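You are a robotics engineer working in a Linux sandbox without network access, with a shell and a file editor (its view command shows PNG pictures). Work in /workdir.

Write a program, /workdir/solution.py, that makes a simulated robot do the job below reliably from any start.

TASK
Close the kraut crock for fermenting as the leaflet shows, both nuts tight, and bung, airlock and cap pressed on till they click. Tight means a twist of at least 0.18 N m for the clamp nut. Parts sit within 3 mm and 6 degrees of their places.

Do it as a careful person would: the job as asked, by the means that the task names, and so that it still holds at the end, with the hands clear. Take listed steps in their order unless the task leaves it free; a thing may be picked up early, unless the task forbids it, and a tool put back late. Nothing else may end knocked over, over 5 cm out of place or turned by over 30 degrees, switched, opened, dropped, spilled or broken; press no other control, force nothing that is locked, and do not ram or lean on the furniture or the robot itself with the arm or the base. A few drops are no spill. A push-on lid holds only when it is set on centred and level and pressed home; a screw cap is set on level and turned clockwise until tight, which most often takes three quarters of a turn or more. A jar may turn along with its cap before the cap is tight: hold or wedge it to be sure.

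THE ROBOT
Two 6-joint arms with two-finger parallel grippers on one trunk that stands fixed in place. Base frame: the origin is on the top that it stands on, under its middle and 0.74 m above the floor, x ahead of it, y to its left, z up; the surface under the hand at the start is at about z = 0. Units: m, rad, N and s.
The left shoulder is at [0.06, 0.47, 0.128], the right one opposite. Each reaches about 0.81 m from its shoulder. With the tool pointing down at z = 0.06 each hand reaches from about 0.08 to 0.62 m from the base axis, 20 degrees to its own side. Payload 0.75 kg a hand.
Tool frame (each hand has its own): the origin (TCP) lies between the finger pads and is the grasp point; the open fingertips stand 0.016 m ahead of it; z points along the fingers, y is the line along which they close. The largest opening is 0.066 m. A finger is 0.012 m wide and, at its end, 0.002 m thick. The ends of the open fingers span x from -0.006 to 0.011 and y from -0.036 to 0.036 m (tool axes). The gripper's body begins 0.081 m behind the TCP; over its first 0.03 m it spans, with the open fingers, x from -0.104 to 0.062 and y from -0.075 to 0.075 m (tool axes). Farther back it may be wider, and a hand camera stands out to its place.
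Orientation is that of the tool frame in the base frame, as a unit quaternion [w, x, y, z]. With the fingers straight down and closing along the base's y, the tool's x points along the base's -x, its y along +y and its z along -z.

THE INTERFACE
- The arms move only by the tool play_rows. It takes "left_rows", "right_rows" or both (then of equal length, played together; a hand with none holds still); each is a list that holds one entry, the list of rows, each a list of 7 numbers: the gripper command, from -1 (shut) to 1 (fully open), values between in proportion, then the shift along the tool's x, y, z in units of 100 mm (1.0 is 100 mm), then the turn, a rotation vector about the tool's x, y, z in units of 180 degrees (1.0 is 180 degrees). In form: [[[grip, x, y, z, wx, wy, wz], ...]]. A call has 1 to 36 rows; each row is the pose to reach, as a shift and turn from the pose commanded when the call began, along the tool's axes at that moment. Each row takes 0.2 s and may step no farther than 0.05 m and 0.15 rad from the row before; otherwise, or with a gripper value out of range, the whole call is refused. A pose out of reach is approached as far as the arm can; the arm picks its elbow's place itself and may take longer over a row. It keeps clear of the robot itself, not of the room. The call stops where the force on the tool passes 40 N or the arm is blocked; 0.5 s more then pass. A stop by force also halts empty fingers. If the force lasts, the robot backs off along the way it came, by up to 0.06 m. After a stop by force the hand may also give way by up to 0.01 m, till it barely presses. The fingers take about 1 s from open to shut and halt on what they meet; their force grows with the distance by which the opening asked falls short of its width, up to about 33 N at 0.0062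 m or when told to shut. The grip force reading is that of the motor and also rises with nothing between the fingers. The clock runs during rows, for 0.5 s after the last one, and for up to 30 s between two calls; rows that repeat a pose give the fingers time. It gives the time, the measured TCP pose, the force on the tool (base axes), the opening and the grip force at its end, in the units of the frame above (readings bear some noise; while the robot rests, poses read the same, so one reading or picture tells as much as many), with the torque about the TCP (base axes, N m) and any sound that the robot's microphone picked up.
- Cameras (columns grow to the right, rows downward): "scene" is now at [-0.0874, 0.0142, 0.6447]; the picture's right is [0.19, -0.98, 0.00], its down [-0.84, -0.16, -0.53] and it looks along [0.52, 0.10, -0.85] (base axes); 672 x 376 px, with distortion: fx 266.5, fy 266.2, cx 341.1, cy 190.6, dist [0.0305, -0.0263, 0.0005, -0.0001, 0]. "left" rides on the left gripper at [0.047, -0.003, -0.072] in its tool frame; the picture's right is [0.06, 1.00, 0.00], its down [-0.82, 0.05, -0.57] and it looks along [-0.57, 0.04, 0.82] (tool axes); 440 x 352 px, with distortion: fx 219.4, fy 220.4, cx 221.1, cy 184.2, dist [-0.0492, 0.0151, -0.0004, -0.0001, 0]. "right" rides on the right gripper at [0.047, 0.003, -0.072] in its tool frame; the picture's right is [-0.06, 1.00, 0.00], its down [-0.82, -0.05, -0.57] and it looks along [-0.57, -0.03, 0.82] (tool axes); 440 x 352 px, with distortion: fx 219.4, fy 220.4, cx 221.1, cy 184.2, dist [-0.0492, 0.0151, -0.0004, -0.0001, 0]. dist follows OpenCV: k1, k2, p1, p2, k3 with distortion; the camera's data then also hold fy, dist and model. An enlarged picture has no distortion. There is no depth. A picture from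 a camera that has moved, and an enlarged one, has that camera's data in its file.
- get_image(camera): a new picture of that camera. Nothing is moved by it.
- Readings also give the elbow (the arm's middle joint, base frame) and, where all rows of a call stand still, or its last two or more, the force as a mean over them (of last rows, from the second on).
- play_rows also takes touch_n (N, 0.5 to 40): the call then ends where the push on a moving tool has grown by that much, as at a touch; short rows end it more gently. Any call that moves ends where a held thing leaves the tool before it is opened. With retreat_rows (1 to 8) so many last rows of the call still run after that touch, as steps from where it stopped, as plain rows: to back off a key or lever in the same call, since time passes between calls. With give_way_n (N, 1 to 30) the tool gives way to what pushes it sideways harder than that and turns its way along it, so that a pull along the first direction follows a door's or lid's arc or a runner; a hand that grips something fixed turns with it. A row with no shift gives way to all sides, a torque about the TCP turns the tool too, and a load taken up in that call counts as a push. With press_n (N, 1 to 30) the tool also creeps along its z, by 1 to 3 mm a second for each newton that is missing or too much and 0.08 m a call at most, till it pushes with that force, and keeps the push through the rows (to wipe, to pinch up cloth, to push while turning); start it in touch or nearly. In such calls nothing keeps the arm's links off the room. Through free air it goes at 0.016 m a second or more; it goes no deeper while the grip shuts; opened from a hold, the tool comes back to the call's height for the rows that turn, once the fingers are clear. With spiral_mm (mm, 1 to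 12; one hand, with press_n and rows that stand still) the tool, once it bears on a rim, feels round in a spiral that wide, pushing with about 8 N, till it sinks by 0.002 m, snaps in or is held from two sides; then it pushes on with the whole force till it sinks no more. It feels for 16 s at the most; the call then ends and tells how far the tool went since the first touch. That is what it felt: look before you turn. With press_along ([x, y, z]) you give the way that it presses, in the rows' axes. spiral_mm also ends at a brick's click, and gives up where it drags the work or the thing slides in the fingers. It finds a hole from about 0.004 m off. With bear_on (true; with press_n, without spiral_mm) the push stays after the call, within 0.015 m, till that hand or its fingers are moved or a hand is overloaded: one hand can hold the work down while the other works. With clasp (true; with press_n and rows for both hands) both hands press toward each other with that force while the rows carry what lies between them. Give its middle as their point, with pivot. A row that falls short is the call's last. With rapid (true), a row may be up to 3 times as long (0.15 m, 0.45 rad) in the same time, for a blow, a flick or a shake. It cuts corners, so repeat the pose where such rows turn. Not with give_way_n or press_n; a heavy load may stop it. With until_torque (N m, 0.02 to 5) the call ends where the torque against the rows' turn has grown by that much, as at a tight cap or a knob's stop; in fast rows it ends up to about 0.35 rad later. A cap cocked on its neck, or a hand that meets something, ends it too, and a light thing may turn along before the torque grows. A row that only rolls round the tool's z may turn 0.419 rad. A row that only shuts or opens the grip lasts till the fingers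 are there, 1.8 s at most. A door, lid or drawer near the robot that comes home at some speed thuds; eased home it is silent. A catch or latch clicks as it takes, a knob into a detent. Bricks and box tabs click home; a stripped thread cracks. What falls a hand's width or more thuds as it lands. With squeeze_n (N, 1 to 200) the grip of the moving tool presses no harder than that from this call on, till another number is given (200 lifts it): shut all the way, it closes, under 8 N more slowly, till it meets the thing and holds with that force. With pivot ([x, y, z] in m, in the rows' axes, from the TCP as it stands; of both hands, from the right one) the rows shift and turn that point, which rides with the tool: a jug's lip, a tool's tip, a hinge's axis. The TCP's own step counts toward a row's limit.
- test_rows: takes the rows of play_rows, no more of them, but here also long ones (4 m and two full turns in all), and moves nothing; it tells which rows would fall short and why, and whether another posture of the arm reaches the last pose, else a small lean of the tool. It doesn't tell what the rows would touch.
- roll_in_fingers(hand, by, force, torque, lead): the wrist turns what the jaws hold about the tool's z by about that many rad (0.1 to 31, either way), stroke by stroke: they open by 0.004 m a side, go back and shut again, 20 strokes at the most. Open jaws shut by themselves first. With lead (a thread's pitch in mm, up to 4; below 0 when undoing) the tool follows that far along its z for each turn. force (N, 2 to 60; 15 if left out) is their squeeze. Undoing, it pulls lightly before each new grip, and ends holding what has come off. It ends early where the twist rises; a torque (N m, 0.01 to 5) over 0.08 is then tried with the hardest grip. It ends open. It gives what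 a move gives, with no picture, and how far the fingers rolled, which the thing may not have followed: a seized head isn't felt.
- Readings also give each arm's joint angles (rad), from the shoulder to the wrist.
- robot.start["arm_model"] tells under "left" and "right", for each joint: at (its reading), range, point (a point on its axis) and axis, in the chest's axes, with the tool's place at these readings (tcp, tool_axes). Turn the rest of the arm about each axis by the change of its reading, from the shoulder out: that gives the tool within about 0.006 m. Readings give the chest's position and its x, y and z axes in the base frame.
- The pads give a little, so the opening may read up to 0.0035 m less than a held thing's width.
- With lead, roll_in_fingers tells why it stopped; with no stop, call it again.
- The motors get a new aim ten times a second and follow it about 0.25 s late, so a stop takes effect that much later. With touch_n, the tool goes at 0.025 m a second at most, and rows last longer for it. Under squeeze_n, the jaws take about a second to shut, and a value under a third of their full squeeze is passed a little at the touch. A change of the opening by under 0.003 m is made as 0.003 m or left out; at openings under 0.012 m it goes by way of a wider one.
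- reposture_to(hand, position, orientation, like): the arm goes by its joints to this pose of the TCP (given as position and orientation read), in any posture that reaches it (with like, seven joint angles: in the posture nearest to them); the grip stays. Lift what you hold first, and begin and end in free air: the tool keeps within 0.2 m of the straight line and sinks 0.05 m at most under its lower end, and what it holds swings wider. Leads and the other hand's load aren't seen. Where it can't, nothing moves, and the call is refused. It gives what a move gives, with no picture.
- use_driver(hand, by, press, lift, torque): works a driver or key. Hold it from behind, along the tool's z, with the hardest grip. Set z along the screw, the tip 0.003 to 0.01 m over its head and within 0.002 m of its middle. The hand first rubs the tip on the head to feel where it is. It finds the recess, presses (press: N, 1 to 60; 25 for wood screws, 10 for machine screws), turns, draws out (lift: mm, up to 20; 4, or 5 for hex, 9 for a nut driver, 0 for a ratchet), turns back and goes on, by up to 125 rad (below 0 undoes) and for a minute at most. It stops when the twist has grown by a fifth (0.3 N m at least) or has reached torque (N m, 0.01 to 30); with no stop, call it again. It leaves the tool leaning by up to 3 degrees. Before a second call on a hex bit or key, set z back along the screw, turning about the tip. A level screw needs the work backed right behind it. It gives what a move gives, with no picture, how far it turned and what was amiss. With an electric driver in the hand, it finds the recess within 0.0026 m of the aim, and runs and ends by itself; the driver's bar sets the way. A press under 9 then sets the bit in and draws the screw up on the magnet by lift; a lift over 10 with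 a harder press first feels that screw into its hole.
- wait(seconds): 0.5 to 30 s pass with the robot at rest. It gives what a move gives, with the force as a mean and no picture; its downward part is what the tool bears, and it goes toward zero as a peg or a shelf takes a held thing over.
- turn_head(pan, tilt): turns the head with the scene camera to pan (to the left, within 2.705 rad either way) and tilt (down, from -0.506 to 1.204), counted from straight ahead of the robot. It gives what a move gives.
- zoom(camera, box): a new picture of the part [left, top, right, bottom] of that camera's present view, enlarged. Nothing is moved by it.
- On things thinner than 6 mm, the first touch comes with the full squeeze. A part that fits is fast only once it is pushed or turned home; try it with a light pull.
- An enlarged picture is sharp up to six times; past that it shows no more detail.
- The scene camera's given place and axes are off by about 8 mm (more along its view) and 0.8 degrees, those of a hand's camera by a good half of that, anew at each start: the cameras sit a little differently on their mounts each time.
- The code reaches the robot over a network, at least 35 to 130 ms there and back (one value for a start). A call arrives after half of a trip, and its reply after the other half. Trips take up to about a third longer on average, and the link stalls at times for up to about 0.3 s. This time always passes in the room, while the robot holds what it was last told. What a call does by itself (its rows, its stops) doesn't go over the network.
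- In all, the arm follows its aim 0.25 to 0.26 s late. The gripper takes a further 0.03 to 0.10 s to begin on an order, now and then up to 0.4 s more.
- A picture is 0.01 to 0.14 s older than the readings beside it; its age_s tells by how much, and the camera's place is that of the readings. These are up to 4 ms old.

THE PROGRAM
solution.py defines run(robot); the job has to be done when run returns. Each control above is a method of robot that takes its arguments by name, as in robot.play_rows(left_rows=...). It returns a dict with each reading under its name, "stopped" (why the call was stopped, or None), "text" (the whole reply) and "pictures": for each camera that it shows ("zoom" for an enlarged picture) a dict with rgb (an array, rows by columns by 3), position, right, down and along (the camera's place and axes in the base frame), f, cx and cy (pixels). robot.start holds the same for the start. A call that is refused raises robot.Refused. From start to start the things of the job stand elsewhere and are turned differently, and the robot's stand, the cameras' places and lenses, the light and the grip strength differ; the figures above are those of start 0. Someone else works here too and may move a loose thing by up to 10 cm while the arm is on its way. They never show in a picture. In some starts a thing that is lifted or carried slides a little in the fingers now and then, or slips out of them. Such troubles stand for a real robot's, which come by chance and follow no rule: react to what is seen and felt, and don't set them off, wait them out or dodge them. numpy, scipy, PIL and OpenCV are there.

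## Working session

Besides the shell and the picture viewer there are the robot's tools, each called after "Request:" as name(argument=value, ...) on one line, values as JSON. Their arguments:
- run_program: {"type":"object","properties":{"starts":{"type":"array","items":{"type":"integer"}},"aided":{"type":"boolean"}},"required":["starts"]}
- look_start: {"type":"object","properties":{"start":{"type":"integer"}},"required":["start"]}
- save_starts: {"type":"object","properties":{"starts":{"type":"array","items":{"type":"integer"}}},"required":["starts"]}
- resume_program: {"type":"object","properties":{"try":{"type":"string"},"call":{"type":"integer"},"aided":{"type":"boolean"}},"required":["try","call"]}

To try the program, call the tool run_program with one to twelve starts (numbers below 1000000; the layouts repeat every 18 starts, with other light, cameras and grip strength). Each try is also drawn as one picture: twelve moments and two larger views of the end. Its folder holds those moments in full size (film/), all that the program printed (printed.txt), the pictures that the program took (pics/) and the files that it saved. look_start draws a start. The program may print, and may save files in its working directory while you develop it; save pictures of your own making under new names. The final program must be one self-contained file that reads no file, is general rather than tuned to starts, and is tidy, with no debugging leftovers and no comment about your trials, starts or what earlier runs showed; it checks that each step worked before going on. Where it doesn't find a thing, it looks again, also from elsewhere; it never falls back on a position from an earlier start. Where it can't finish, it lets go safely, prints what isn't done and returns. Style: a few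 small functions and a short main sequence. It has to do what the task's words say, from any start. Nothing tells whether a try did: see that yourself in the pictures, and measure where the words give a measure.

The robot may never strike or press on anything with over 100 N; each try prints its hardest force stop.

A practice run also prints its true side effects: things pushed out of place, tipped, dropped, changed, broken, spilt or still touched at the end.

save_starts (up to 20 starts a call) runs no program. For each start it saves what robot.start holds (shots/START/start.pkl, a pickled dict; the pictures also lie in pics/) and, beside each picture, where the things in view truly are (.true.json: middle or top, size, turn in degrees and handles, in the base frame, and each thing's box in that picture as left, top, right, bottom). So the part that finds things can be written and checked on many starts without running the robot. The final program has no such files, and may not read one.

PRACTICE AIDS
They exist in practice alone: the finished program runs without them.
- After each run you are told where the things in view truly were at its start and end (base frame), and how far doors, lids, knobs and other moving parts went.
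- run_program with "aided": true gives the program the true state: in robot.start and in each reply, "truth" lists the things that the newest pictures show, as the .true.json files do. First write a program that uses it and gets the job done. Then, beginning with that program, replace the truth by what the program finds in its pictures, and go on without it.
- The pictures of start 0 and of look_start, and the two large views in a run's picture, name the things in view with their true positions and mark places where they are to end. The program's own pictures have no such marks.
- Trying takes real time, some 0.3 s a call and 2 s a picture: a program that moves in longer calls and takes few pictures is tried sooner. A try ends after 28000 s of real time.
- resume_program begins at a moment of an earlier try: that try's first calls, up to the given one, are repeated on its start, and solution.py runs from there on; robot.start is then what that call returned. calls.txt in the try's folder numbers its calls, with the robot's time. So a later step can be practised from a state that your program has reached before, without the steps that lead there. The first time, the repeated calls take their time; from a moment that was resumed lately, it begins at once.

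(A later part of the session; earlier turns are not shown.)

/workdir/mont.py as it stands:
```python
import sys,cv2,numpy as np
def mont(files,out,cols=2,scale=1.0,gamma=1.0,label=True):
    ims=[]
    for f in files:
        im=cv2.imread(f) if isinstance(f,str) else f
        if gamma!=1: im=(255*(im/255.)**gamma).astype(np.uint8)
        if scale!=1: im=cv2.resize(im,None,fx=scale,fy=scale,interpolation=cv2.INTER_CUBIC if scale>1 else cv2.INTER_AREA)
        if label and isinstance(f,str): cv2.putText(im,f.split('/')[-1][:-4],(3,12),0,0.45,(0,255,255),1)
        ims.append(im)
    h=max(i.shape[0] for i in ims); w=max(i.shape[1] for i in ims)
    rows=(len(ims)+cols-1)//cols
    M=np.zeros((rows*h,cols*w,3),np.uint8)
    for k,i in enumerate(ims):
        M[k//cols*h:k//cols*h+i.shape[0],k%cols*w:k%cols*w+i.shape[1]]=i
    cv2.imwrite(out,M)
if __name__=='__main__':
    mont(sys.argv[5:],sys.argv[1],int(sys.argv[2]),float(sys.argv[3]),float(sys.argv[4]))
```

View /workdir/tmp/a.png

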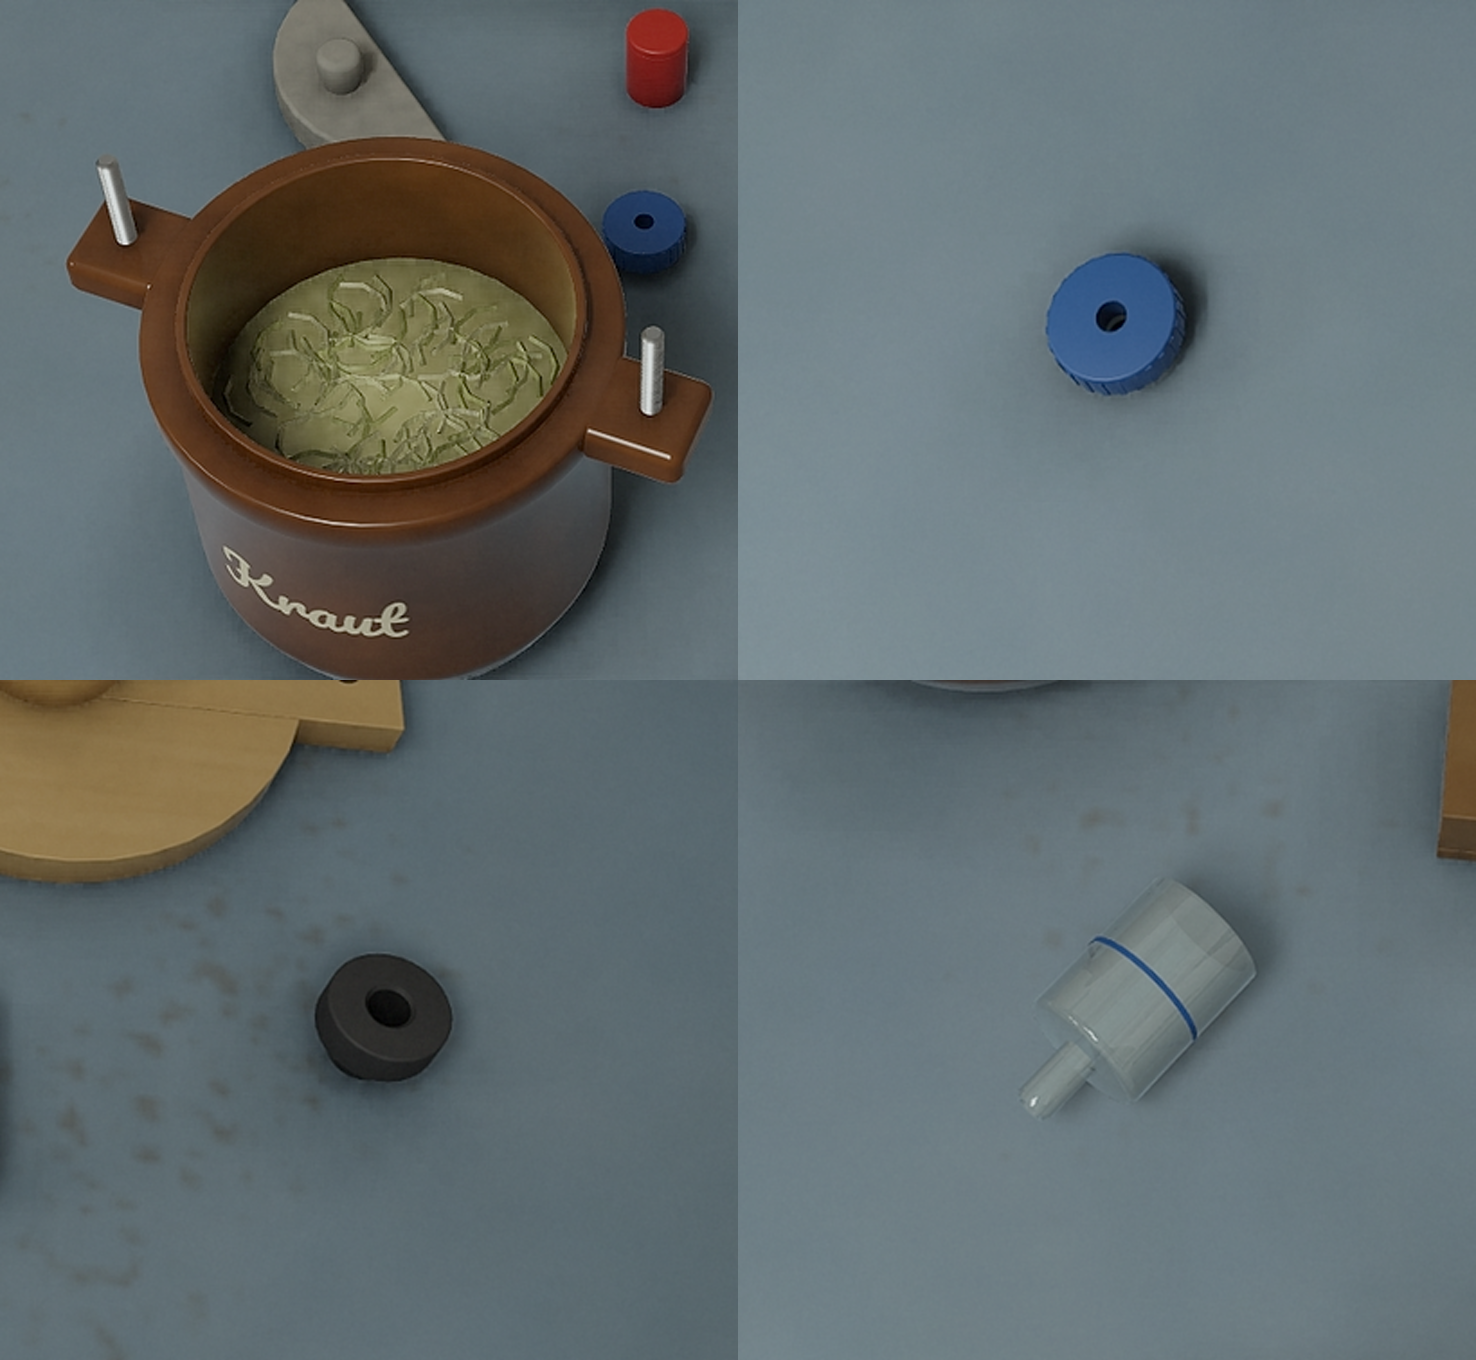

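```bash
cd /workdir; cat > dev/v0.py <<'E'
import numpy as np, cv2
from scipy.spatial.transform import Rotation
MM=1e-3
def frame(p=(0,0,0), turn=(0,0,0)):
    T=np.eye(4); T[:3,:3]=Rotation.from_rotvec(turn).as_matrix(); T[:3,3]=p; return T
def nudge(x): return frame(x[:3],x[3:6])
def inv(T):
    I=np.eye(4); I[:3,:3]=T[:3,:3].T; I[:3,3]=-T[:3,:3].T@T[:3,3]; return I
def apply(T,p): return p@T[:3,:3].T+T[:3,3]
def twist(T): return np.r_[T[:3,3],Rotation.from_matrix(T[:3,:3]).as_rotvec()]
def unit(v): return v/np.maximum(np.linalg.norm(v,axis=-1,keepdims=True),1e-12)
def divide(points,step,size=1):
    points=np.array(points,float)
    parts=[np.linspace(a,b,int(np.linalg.norm((b-a)*size)/step+1.37),endpoint=False) for a,b in zip(points,points[1:])]
    return np.vstack(parts+[points[-1:]])
def lathe(profile,at=(0,0)):
    r,z=divide(profile,5).T
    a=np.linspace(0,2*np.pi,32 if r.max()<5 else 56 if r.max()<30 else 112,endpoint=False)
    return np.stack([at[0]+np.outer(r,np.cos(a)),at[1]+np.outer(r,np.sin(a)),np.outer(z,a*0+1)],-1)
def prism(outline,z0,z1,bevel=0):
    ring=divide([*outline,outline[0]],3)[:-1]; mid=ring.mean(0); size=np.ptp(ring,axis=0).min()/2
    prof=[(0,z0),(1,z0),(1,z1-bevel),(1-bevel/size,z1),(0,z1)] if bevel else [(0,z0),(1,z0),(1,z1),(0,z1)]
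    s,z=divide(prof,5,np.array([size,1])).T
    return np.dstack([mid+s[:,None,None]*(ring-mid),np.outer(z,np.ones(len(ring)))])
def box(x0,x1,y,z0,z1,bevel=0): return prism([(x0,-y),(x1,-y),(x1,y),(x0,y)],z0,z1,bevel)
class Shape:
    def __init__(s,*lofts):
        quads,edges=[],[]
        for v in lofts:
            v=v*MM; w=np.roll(v,-1,1)
            q=np.stack([v[:-1],w[:-1],w[1:],v[1:]],2)
            n=unit(np.cross(q[:,:,2]-q[:,:,0],q[:,:,3]-q[:,:,1]))
            quads.append(np.concatenate([q,n[:,:,None]],2).reshape(-1,5,3))
            edges.append(np.stack([v[1:-1],w[1:-1],n[:-1],n[1:]],2).reshape(-1,4,3))
            edges.append(np.stack([v[:-1],v[1:],np.roll(n,1,1),n],2).reshape(-1,4,3))
        q=np.vstack(quads); s.quads,s.normals=q[:,:4],q[:,4]
        e=np.vstack(edges); bend=(e[:,2]*e[:,3]).sum(1); e,bend=e[bend<.99999],bend[bend<.99999]
        s.points,s.along,s.faces,s.sharp=e[:,:2].mean(1),e[:,1]-e[:,0],e[:,2:],bend<0.3
class Pic:
    def __init__(s,p):
        s.T=np.eye(4); s.T[:3]=np.array([p[k] for k in('right','down','along','position')]).T
        s.T[:3,:3]=Rotation.from_matrix(s.T[:3,:3]).as_matrix()
        s.f,s.c,s.rgb=p['f'],np.array([p['cx'],p['cy']]),p['rgb']
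        s.lab=cv2.GaussianBlur(cv2.cvtColor(s.rgb.astype(np.float32)/255,cv2.COLOR_RGB2Lab),(0,0),.6)*np.float32([1,1.5,1.5])
    def px(s,p): return s.c+s.f*p[...,:2]/np.maximum(p[...,2:],.005)
def depth_map(pic,things):
    D=np.full(pic.rgb.shape[:2],9,np.float32); Q=[]
    for sh,T in things:
        q=apply(T,sh.quads); front=((sh.normals@T[:3,:3].T)*q[:,0]).sum(1)<0
        Q.append(q[front&(q[...,2].min(1)>.01)])
    Q=np.vstack(Q); z=Q[...,2].mean(1); uv=np.rint(pic.px(Q)*8).astype(np.int32)
    for i in np.argsort(-z): cv2.fillConvexPoly(D,uv[i],float(z[i]),8,3)
    return D
def visible(pic,sh,T,D):
    p=apply(T,sh.points); front=(sh.faces*(inv(T)[:3,3]-sh.points)[:,None]).sum(2)>0
    uv=pic.px(p); h,w=D.shape
    ok=((front[:,0]!=front[:,1])|(sh.sharp&front.all(1)))&(p[:,2]>.01)&(uv>3).all(1)&(uv<(w-4,h-4)).all(1)
    i=np.flatnonzero(ok); u,v=np.rint(uv[i]).astype(int).T
    return i[p[i,2]<cv2.dilate(D,np.ones((3,3)))[v,u]+.004]
def sample(img,uv): 
    uv=uv.astype(np.float32); return cv2.remap(img,uv[...,0],uv[...,1],cv2.INTER_LINEAR,borderMode=cv2.BORDER_REPLICATE)
def match(pic,sh,T,i,reach):
    uv=pic.px(apply(T,sh.points[i])); t=unit(pic.px(apply(T,sh.points[i]+sh.along[i]*.1))-uv); n=t[:,::-1]*(1,-1)
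    s=np.arange(-2*reach-3,2*reach+4)/2
    prof=sum(sample(pic.lab,(uv+k*t)[:,None]+s[:,None]*n[:,None]) for k in(-1.5,0,1.5))/3
    g=np.linalg.norm(prof[:,2:]-prof[:,:-2],axis=2); s=s[1:-1]
    peak=(g[:,1:-1]>=g[:,2:])&(g[:,1:-1]>g[:,:-2])
    k=np.argmax(peak*g[:,1:-1]*np.exp(-(s[1:-1]/reach)**2),1)+1; r=np.arange(len(i))
    a,b,c=g[r,k-1],g[r,k],g[r,k+1]
    off=s[k]+.25*(a-c)/np.minimum(a-2*b+c,-1e-6)
    w=peak[r,k-1]*b**2/(b**2+25)
    return uv+np.clip(off,-reach-2,reach+2)[:,None]*n,n,w
def fit(scene,sigma,reaches,x=None,block=None):
    """scene(x) -> [(pic,[(shape,T_cam)...])]"""
    sigma=np.array(sigma,float); x=np.zeros(len(sigma)) if x is None else x.copy()
    for it,reach in enumerate(reaches):
        M=[]
        for pic,things in scene(x):
            D=depth_map(pic,things)
            if block: D[block(pic)]=0
            for sh,T in things:
                i=visible(pic,sh,T,D); M.append((i,*match(pic,sh,T,i,reach)) if len(i) else None)
        def res(x):
            fl=[(pic,sh,T) for pic,th in scene(x) for sh,T in th]
            return np.concatenate([((pic.px(apply(T,sh.points[m[0]]))-m[1])*m[2]).sum(1) for (pic,sh,T),m in zip(fl,M) if m])
        w0=np.concatenate([m[3] for m in M if m]); r0=res(x)
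        J=np.stack([(res(x+1e-3*sigma*e)-r0)*1e3 for e in np.eye(len(x))],1); d=np.zeros(len(x))
        for k in range(8):
            sc=max(.35,reach/3*.75**k)
            r=r0+J@d; w=w0/(1+(r/sc)**2)**2/(1+sc*sc)
            H=J.T@(w[:,None]*J)+np.eye(len(x))
            d=-np.linalg.solve(H,J.T@(w*r0)+x/sigma)
        x=x+d*sigma
    r=r0+J@d
    return x,dict(sd=np.sqrt(np.diag(np.linalg.inv(H)))*sigma,good=np.mean((abs(r)<.8)&(w0>.2)),n=len(r))
def overlay(pic,things,scale=2,gamma=.75):
    im=cv2.resize((255*(pic.rgb[...,::-1]/255.)**gamma).astype(np.uint8),None,fx=scale,fy=scale,interpolation=cv2.INTER_CUBIC)
    D=depth_map(pic,things)
    for sh,T in things:
        for u,v in (pic.px(apply(T,sh.points[visible(pic,sh,T,D)]))+.5)*scale-.5: cv2.circle(im,(int(round(u*8)),int(round(v*8))),6,(0,255,0),-1,cv2.LINE_AA,3)
    return im
E
cat > dev/geo.py <<'E'
from v0 import *
P0=dict(
crock=dict(ri=53.5,rl=56.5,zl=124,zf=119,rf=66.5,fb=3,zb=106,rb=62,zk=82,lx=94,ly=15,lz0=105,lz1=117,sx=80,sr=3,sz=149),
lid=dict(r=69,t=14,rb=21,zb=26,rh=10,lx=94,ly=15,hx=80,hr=3.7),
grid=dict(r=51,t=4,rp=7,z=38,h1=20,h2=39,hr=3),
stone=dict(r=50,d=9,t=16,kx=29,kr=7.5,z=31),
seal=dict(ro=66,ri=58,t=8),
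nut=dict(r=14,t=15,rh=3),
bung=dict(r=15,z0=12,z=23,rs=9.5,rs0=8.5,rh=5),
bell=dict(r=11,z=29),
cap=dict(r=20,z=11),
cup=dict(r=16.5,z0=19,z=59,rs=5,zr=34,ri=14),
holder=dict(x=60,y=25,t=24,x1=-30,r1=10.5,x2=30,r2=5.5))
def hole(r,z,at,deep=4): return lathe([(r+.4,z+.01),(r,z),(r,z-deep)],at)
def crock(ri,rl,zl,zf,rf,fb,zb,rb,zk,lx,ly,lz0,lz1,sx,sr,sz):
    return Shape(lathe([(rb-4,0),(rb,6),(rb,zb-4),(rf-1,zb+1),(rf,zb+4),(rf,zf-fb),(rf-.3*fb,zf-.3*fb),(rf-fb,zf),(rl,zf),(rl,zl),(ri,zl),(ri,zk),(0,zk)]),
      box(60,lx,ly,lz0,lz1,1),box(-lx,-60,ly,lz0,lz1,1),*[lathe([(sr,lz1),(sr,sz-.6),(sr-.6,sz),(0,sz)],(s*sx,0)) for s in(-1,1)])
def lid(r,t,rb,zb,rh,lx,ly,hx,hr):
    a=np.arcsin(ly/r); arc=np.linspace(a,np.pi-a,45); half=np.vstack([[(lx,-ly),(lx,ly)],np.c_[r*np.cos(arc),r*np.sin(arc)]])
    return Shape(prism(np.vstack([half,-half]),0,t),lathe([(rb,t),(rb,zb),(rh,zb),(rh,t)]),hole(hr,t,(hx,0)),hole(hr,t,(-hx,0)))
def grid(r,t,rp,z,h1,h2,hr): return Shape(lathe([(0,0),(r,0),(r,t),(rp,t),(rp,z-2),(rp-.6,z-.6),(rp-2,z),(0,z)]))
def stone(r,d,t,kx,kr,z):
    a=np.linspace(np.arcsin(d/r),np.pi-np.arcsin(d/r),50)
    return Shape(prism(np.c_[r*np.cos(a),r*np.sin(a)],0,t,1),lathe([(kr,t),(kr,z-2),(kr-.6,z-.6),(kr-2,z),(0,z)],(0,kx)))
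def seal(ro,ri,t): return Shape(lathe([(ri,t/2),(ri,0),(ro,0),(ro,t),(ri,t),(ri,t/2)]))
def nut(r,t,rh): return Shape(lathe([(0,0),(r,0),(r,t),(rh,t),(rh,t-5)]))
def bung(r,z0,z,rs,rs0,rh): return Shape(lathe([(0,0),(rs0,0),(rs,z0),(r,z0),(r,z-.8),(r-.8,z),(rh,z),(rh,z-5)]))
def bell(r,z): return Shape(lathe([(0,0),(r,0),(r,z-1),(r-1,z),(0,z)]))
def cap(r,z): return Shape(lathe([(0,0),(r,0),(r,z-1),(r-1,z),(0,z)]))
def cup(r,z0,z,rs,zr,ri): return Shape(lathe([(0,0),(rs-1,0),(rs,2),(rs,z0),(r-1,z0),(r,z0+1),(r,z),(ri,z),(ri,z0+3)]))
def holder(x,y,t,x1,r1,x2,r2): return Shape(box(-x,x,y,0,t),hole(r1,t,(x1,0)),hole(r2,t,(x2,0)))
def make(n,**k): return globals()[n](**{**P0[n],**k})
def true_pose(t):
    n=t['name'].split()[-1]; c=t['centre']; T=frame([c[0],c[1],0],[0,0,np.radians(t['yaw'])])
    if n=='stone': T=T@frame([0,-.0295,0])
    if n=='cup': T=T@frame([0,0,.0165],[np.pi/2,0,0])@frame([0,0,-.0295])
    return n,T
E
cat > tmp/t1.py <<'E'
import sys; sys.path[:0]=['dev','.']
from geo import *; import pickle,time
from mont import mont
L=pickle.load(open('runs/006_start0/log.pkl','rb'))
TR=[true_pose(t) for t in L[0]['truth'] if 'leaflet' not in t['name']]
SH={n:make(n) for n in P0}
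pics=[Pic(l['pic']) for l in L[1:14]]
C=pics[0].T
own=[(p,TR[i]) for i,p in enumerate(pics)]
print([(l['tag'],t[0]) for l,t in zip(L[1:14],TR)])
def scene(x): return [(p,[(SH[n],inv(C@nudge(x))@T)]) for p,(n,T) in own if n!='cup']
t=time.time();x,info=fit(scene,[.008]*3+[.014]*3,[40,30,20,12,8,5]);print(x,info,time.time()-t)
C=C@nudge(x); ims=[]
for p,(n,T) in own:
    sc=lambda y:[(p,[(SH[n],inv(C)@T@(frame([y[0],y[1],0],[0,0,y[2]])))])]
    y,info=fit(sc,[.002,.002,.01],[5,3,2,2]); print(n,np.round(y*1e3,1),info['good'],info['n'])
    ims.append(overlay(*sc(y)[0],scale=2))
pickle.dump(C,open('tmp/C.pkl','wb'))
mont([ims[i][:,250:1100] for i in(0,5,1,2)],'tmp/a.png',2)
mont([ims[i][150:600,400:950] for i in(3,4,6,7,9,10,11,12)],'tmp/b.png',4,.8)
E
python3 tmp/t1.py
```

```text
Traceback (most recent call last):
  File "/workdir/tmp/t1.py", line 9, in <module>
    own=[(p,TR[i]) for i,p in enumerate(pics)]
            ~~^^^
IndexError: list index out of range
```

View /workdir/tmp/a.png

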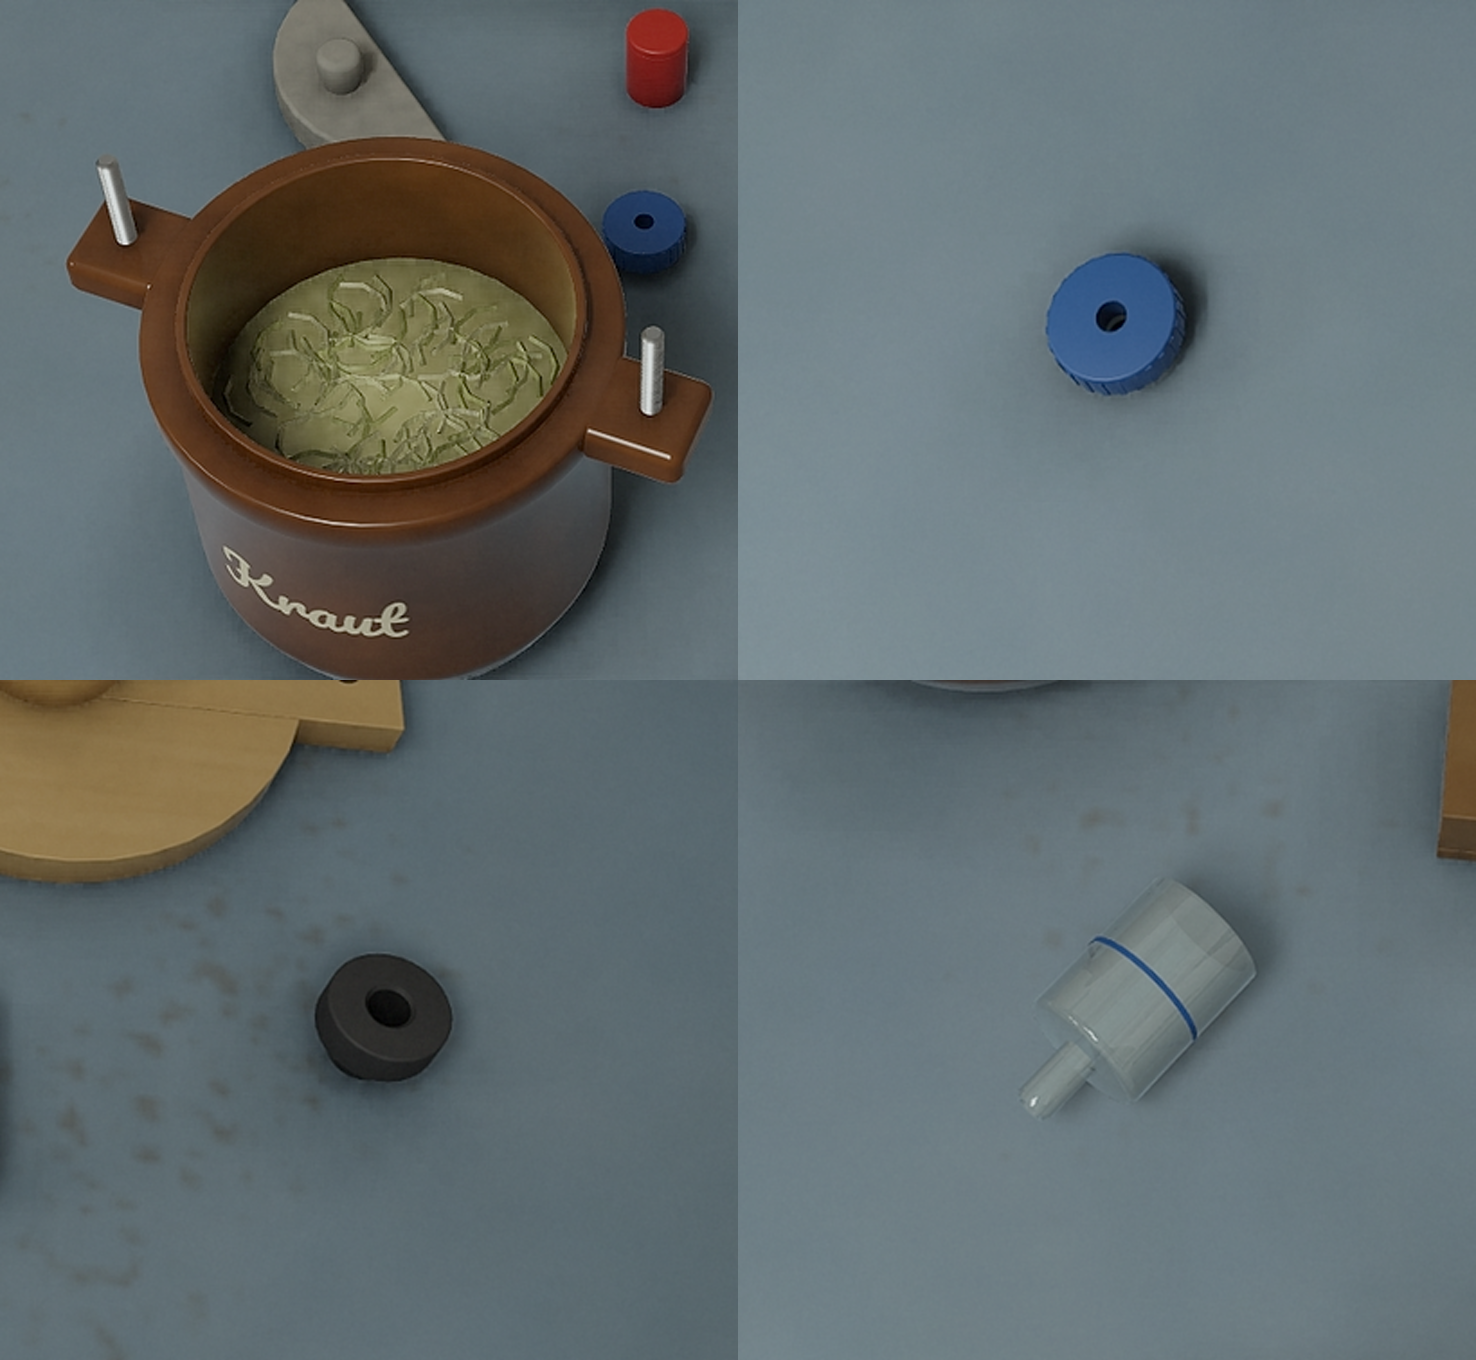

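View /workdir/tmp/b.png

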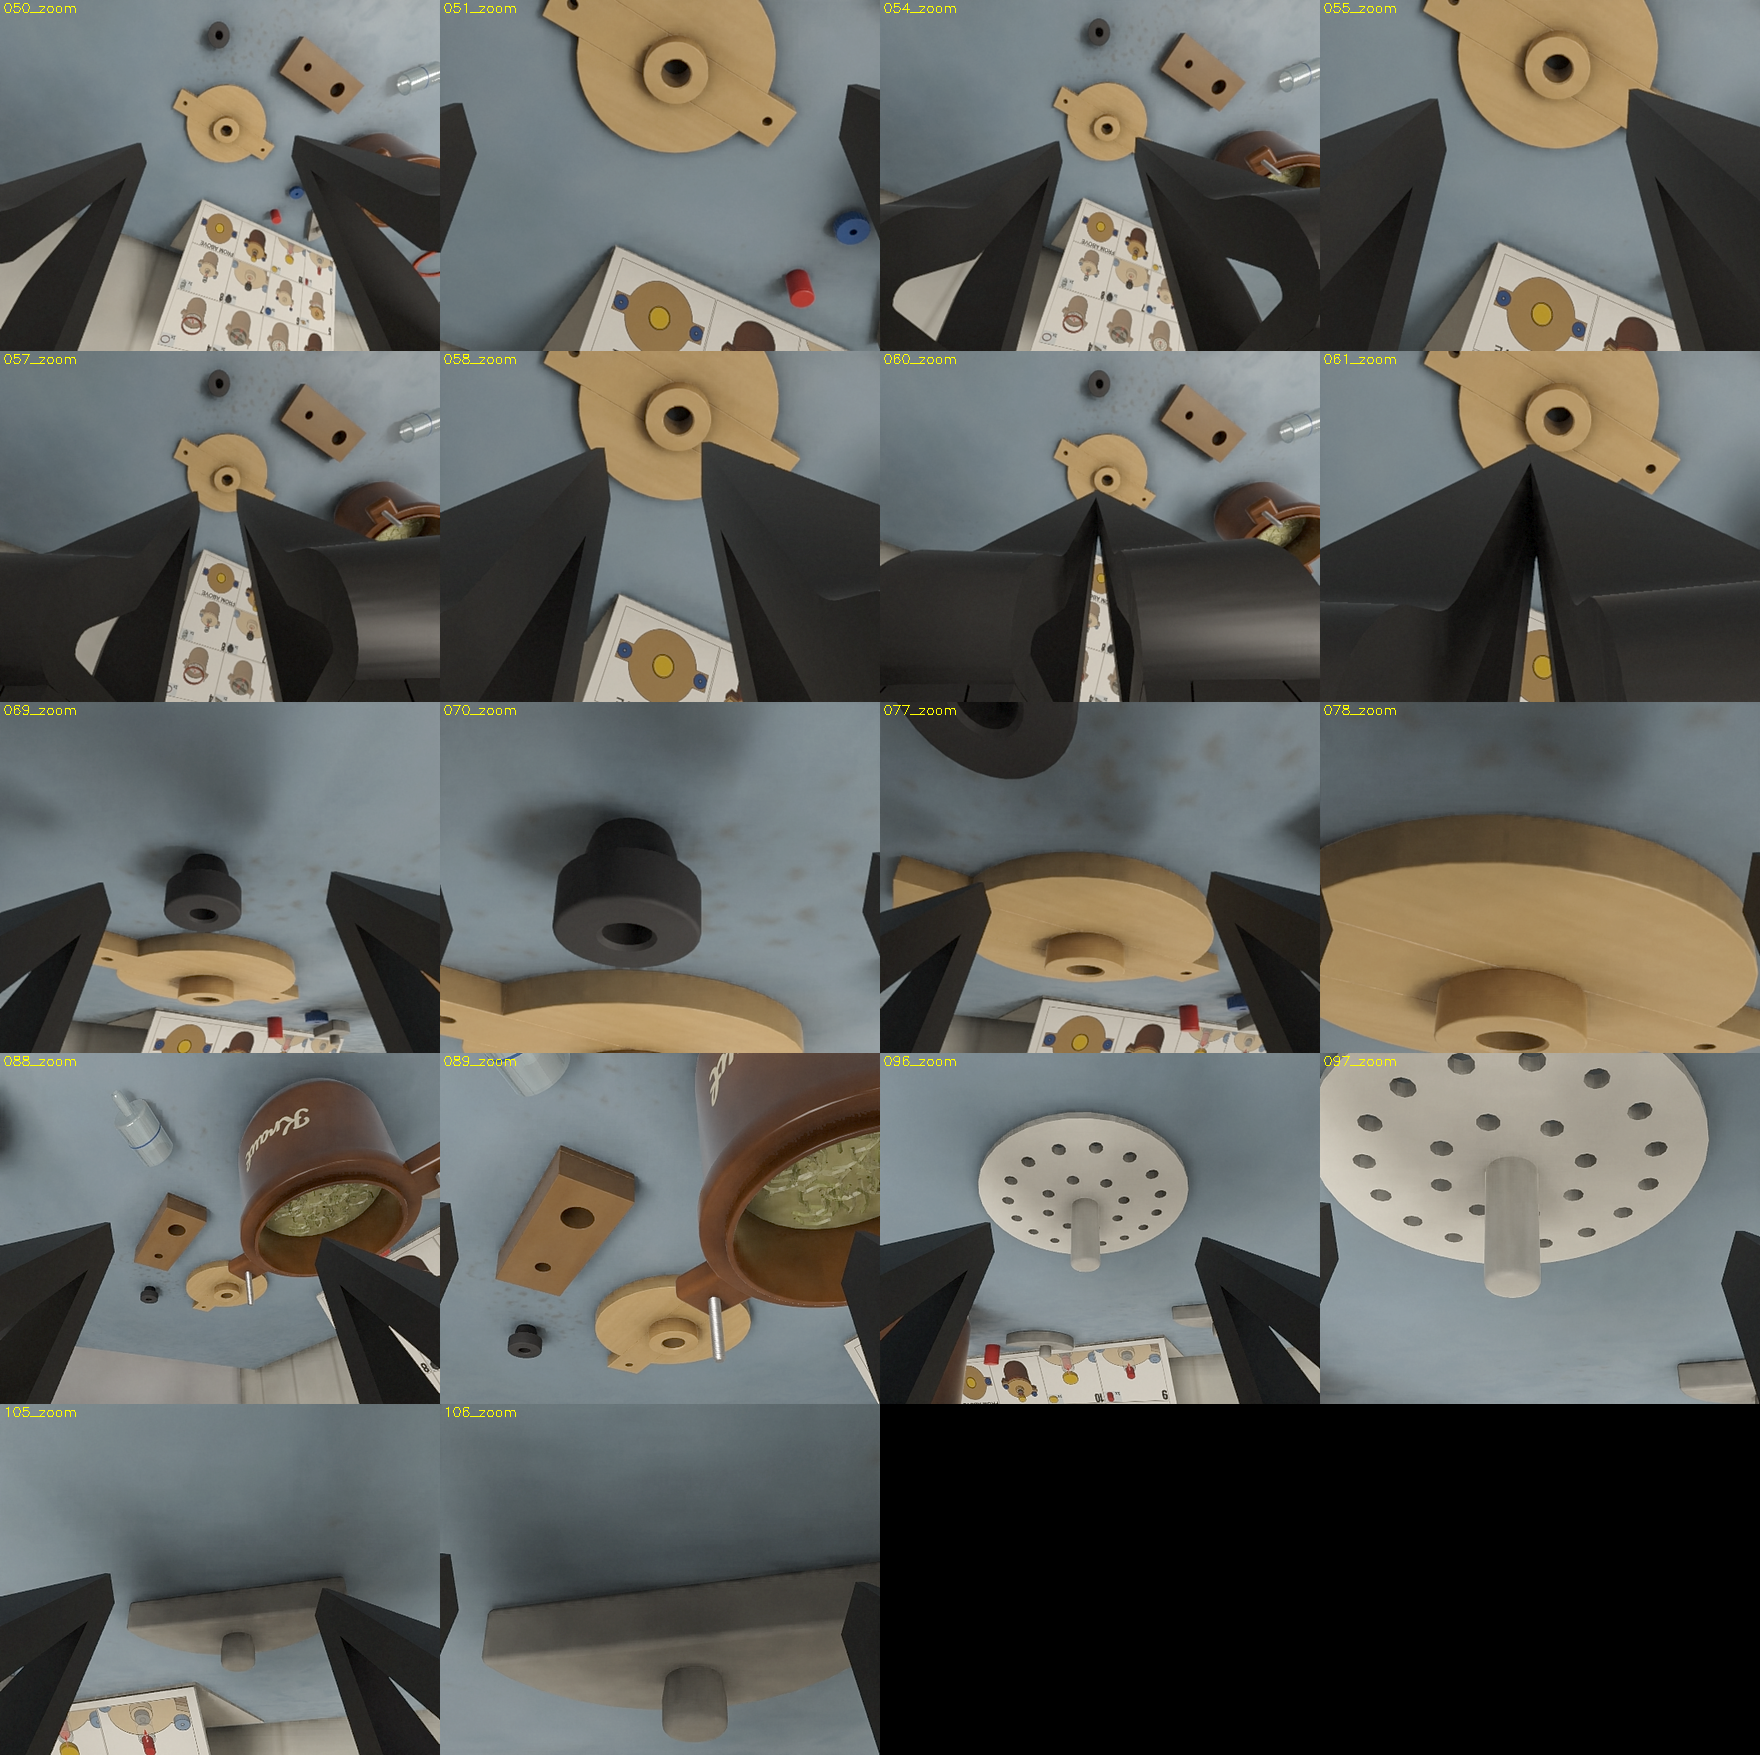

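```bash
cd /workdir; rm tmp/a.png tmp/b.png; sed -i "s#for t in L\[0\]\['truth'\]#for t in __import__('json').load(open('shots/0/pics/000_scene.true.json'))['things']#" tmp/t1.py; sed -i "/^print(\[(l/d" tmp/t1.py; python3 tmp/t1.py
```

```text
[-0.00225817  0.00156798 -0.00829     0.00214052 -0.00088876 -0.00955489] {'sd': array([0.00025945, 0.00036573, 0.00011292, 0.00048989, 0.00032198,
       0.00015015]), 'good': np.float64(0.41955128205128206), 'n': 3120} 0.4847874641418457
crock [ 0.8 -0.7 -1.6] 0.32983508245877063 667
grid [-0.1 -0.   0. ] 0.6612903225806451 310
stone [-0.1 -0.3 -0.2] 0.5248618784530387 181
stone [-0.3  0.4  0.6] 0.4090909090909091 176
seal [0.8 1.1 0. ] 0.4811594202898551 345
lid [ 0.1 -1.3  0.6] 0.5668449197860963 561
bell [0.2 0.4 0. ] 0.7941176470588235 68
nut [-0.2 -0.  -0. ] 0.5496688741721855 151
nut [-0.1  0.2  0. ] 0.7933333333333333 150
bung [-0.2  0.4 -0. ] 0.6934306569343066 137
cup [ 0.5  0.2 -0. ] 0.010256410256410256 195
cap [ 0.8 -0.   0. ] 0.9838709677419355 62
holder [-0.  -0.   1.1] 0.8571428571428571 315
```

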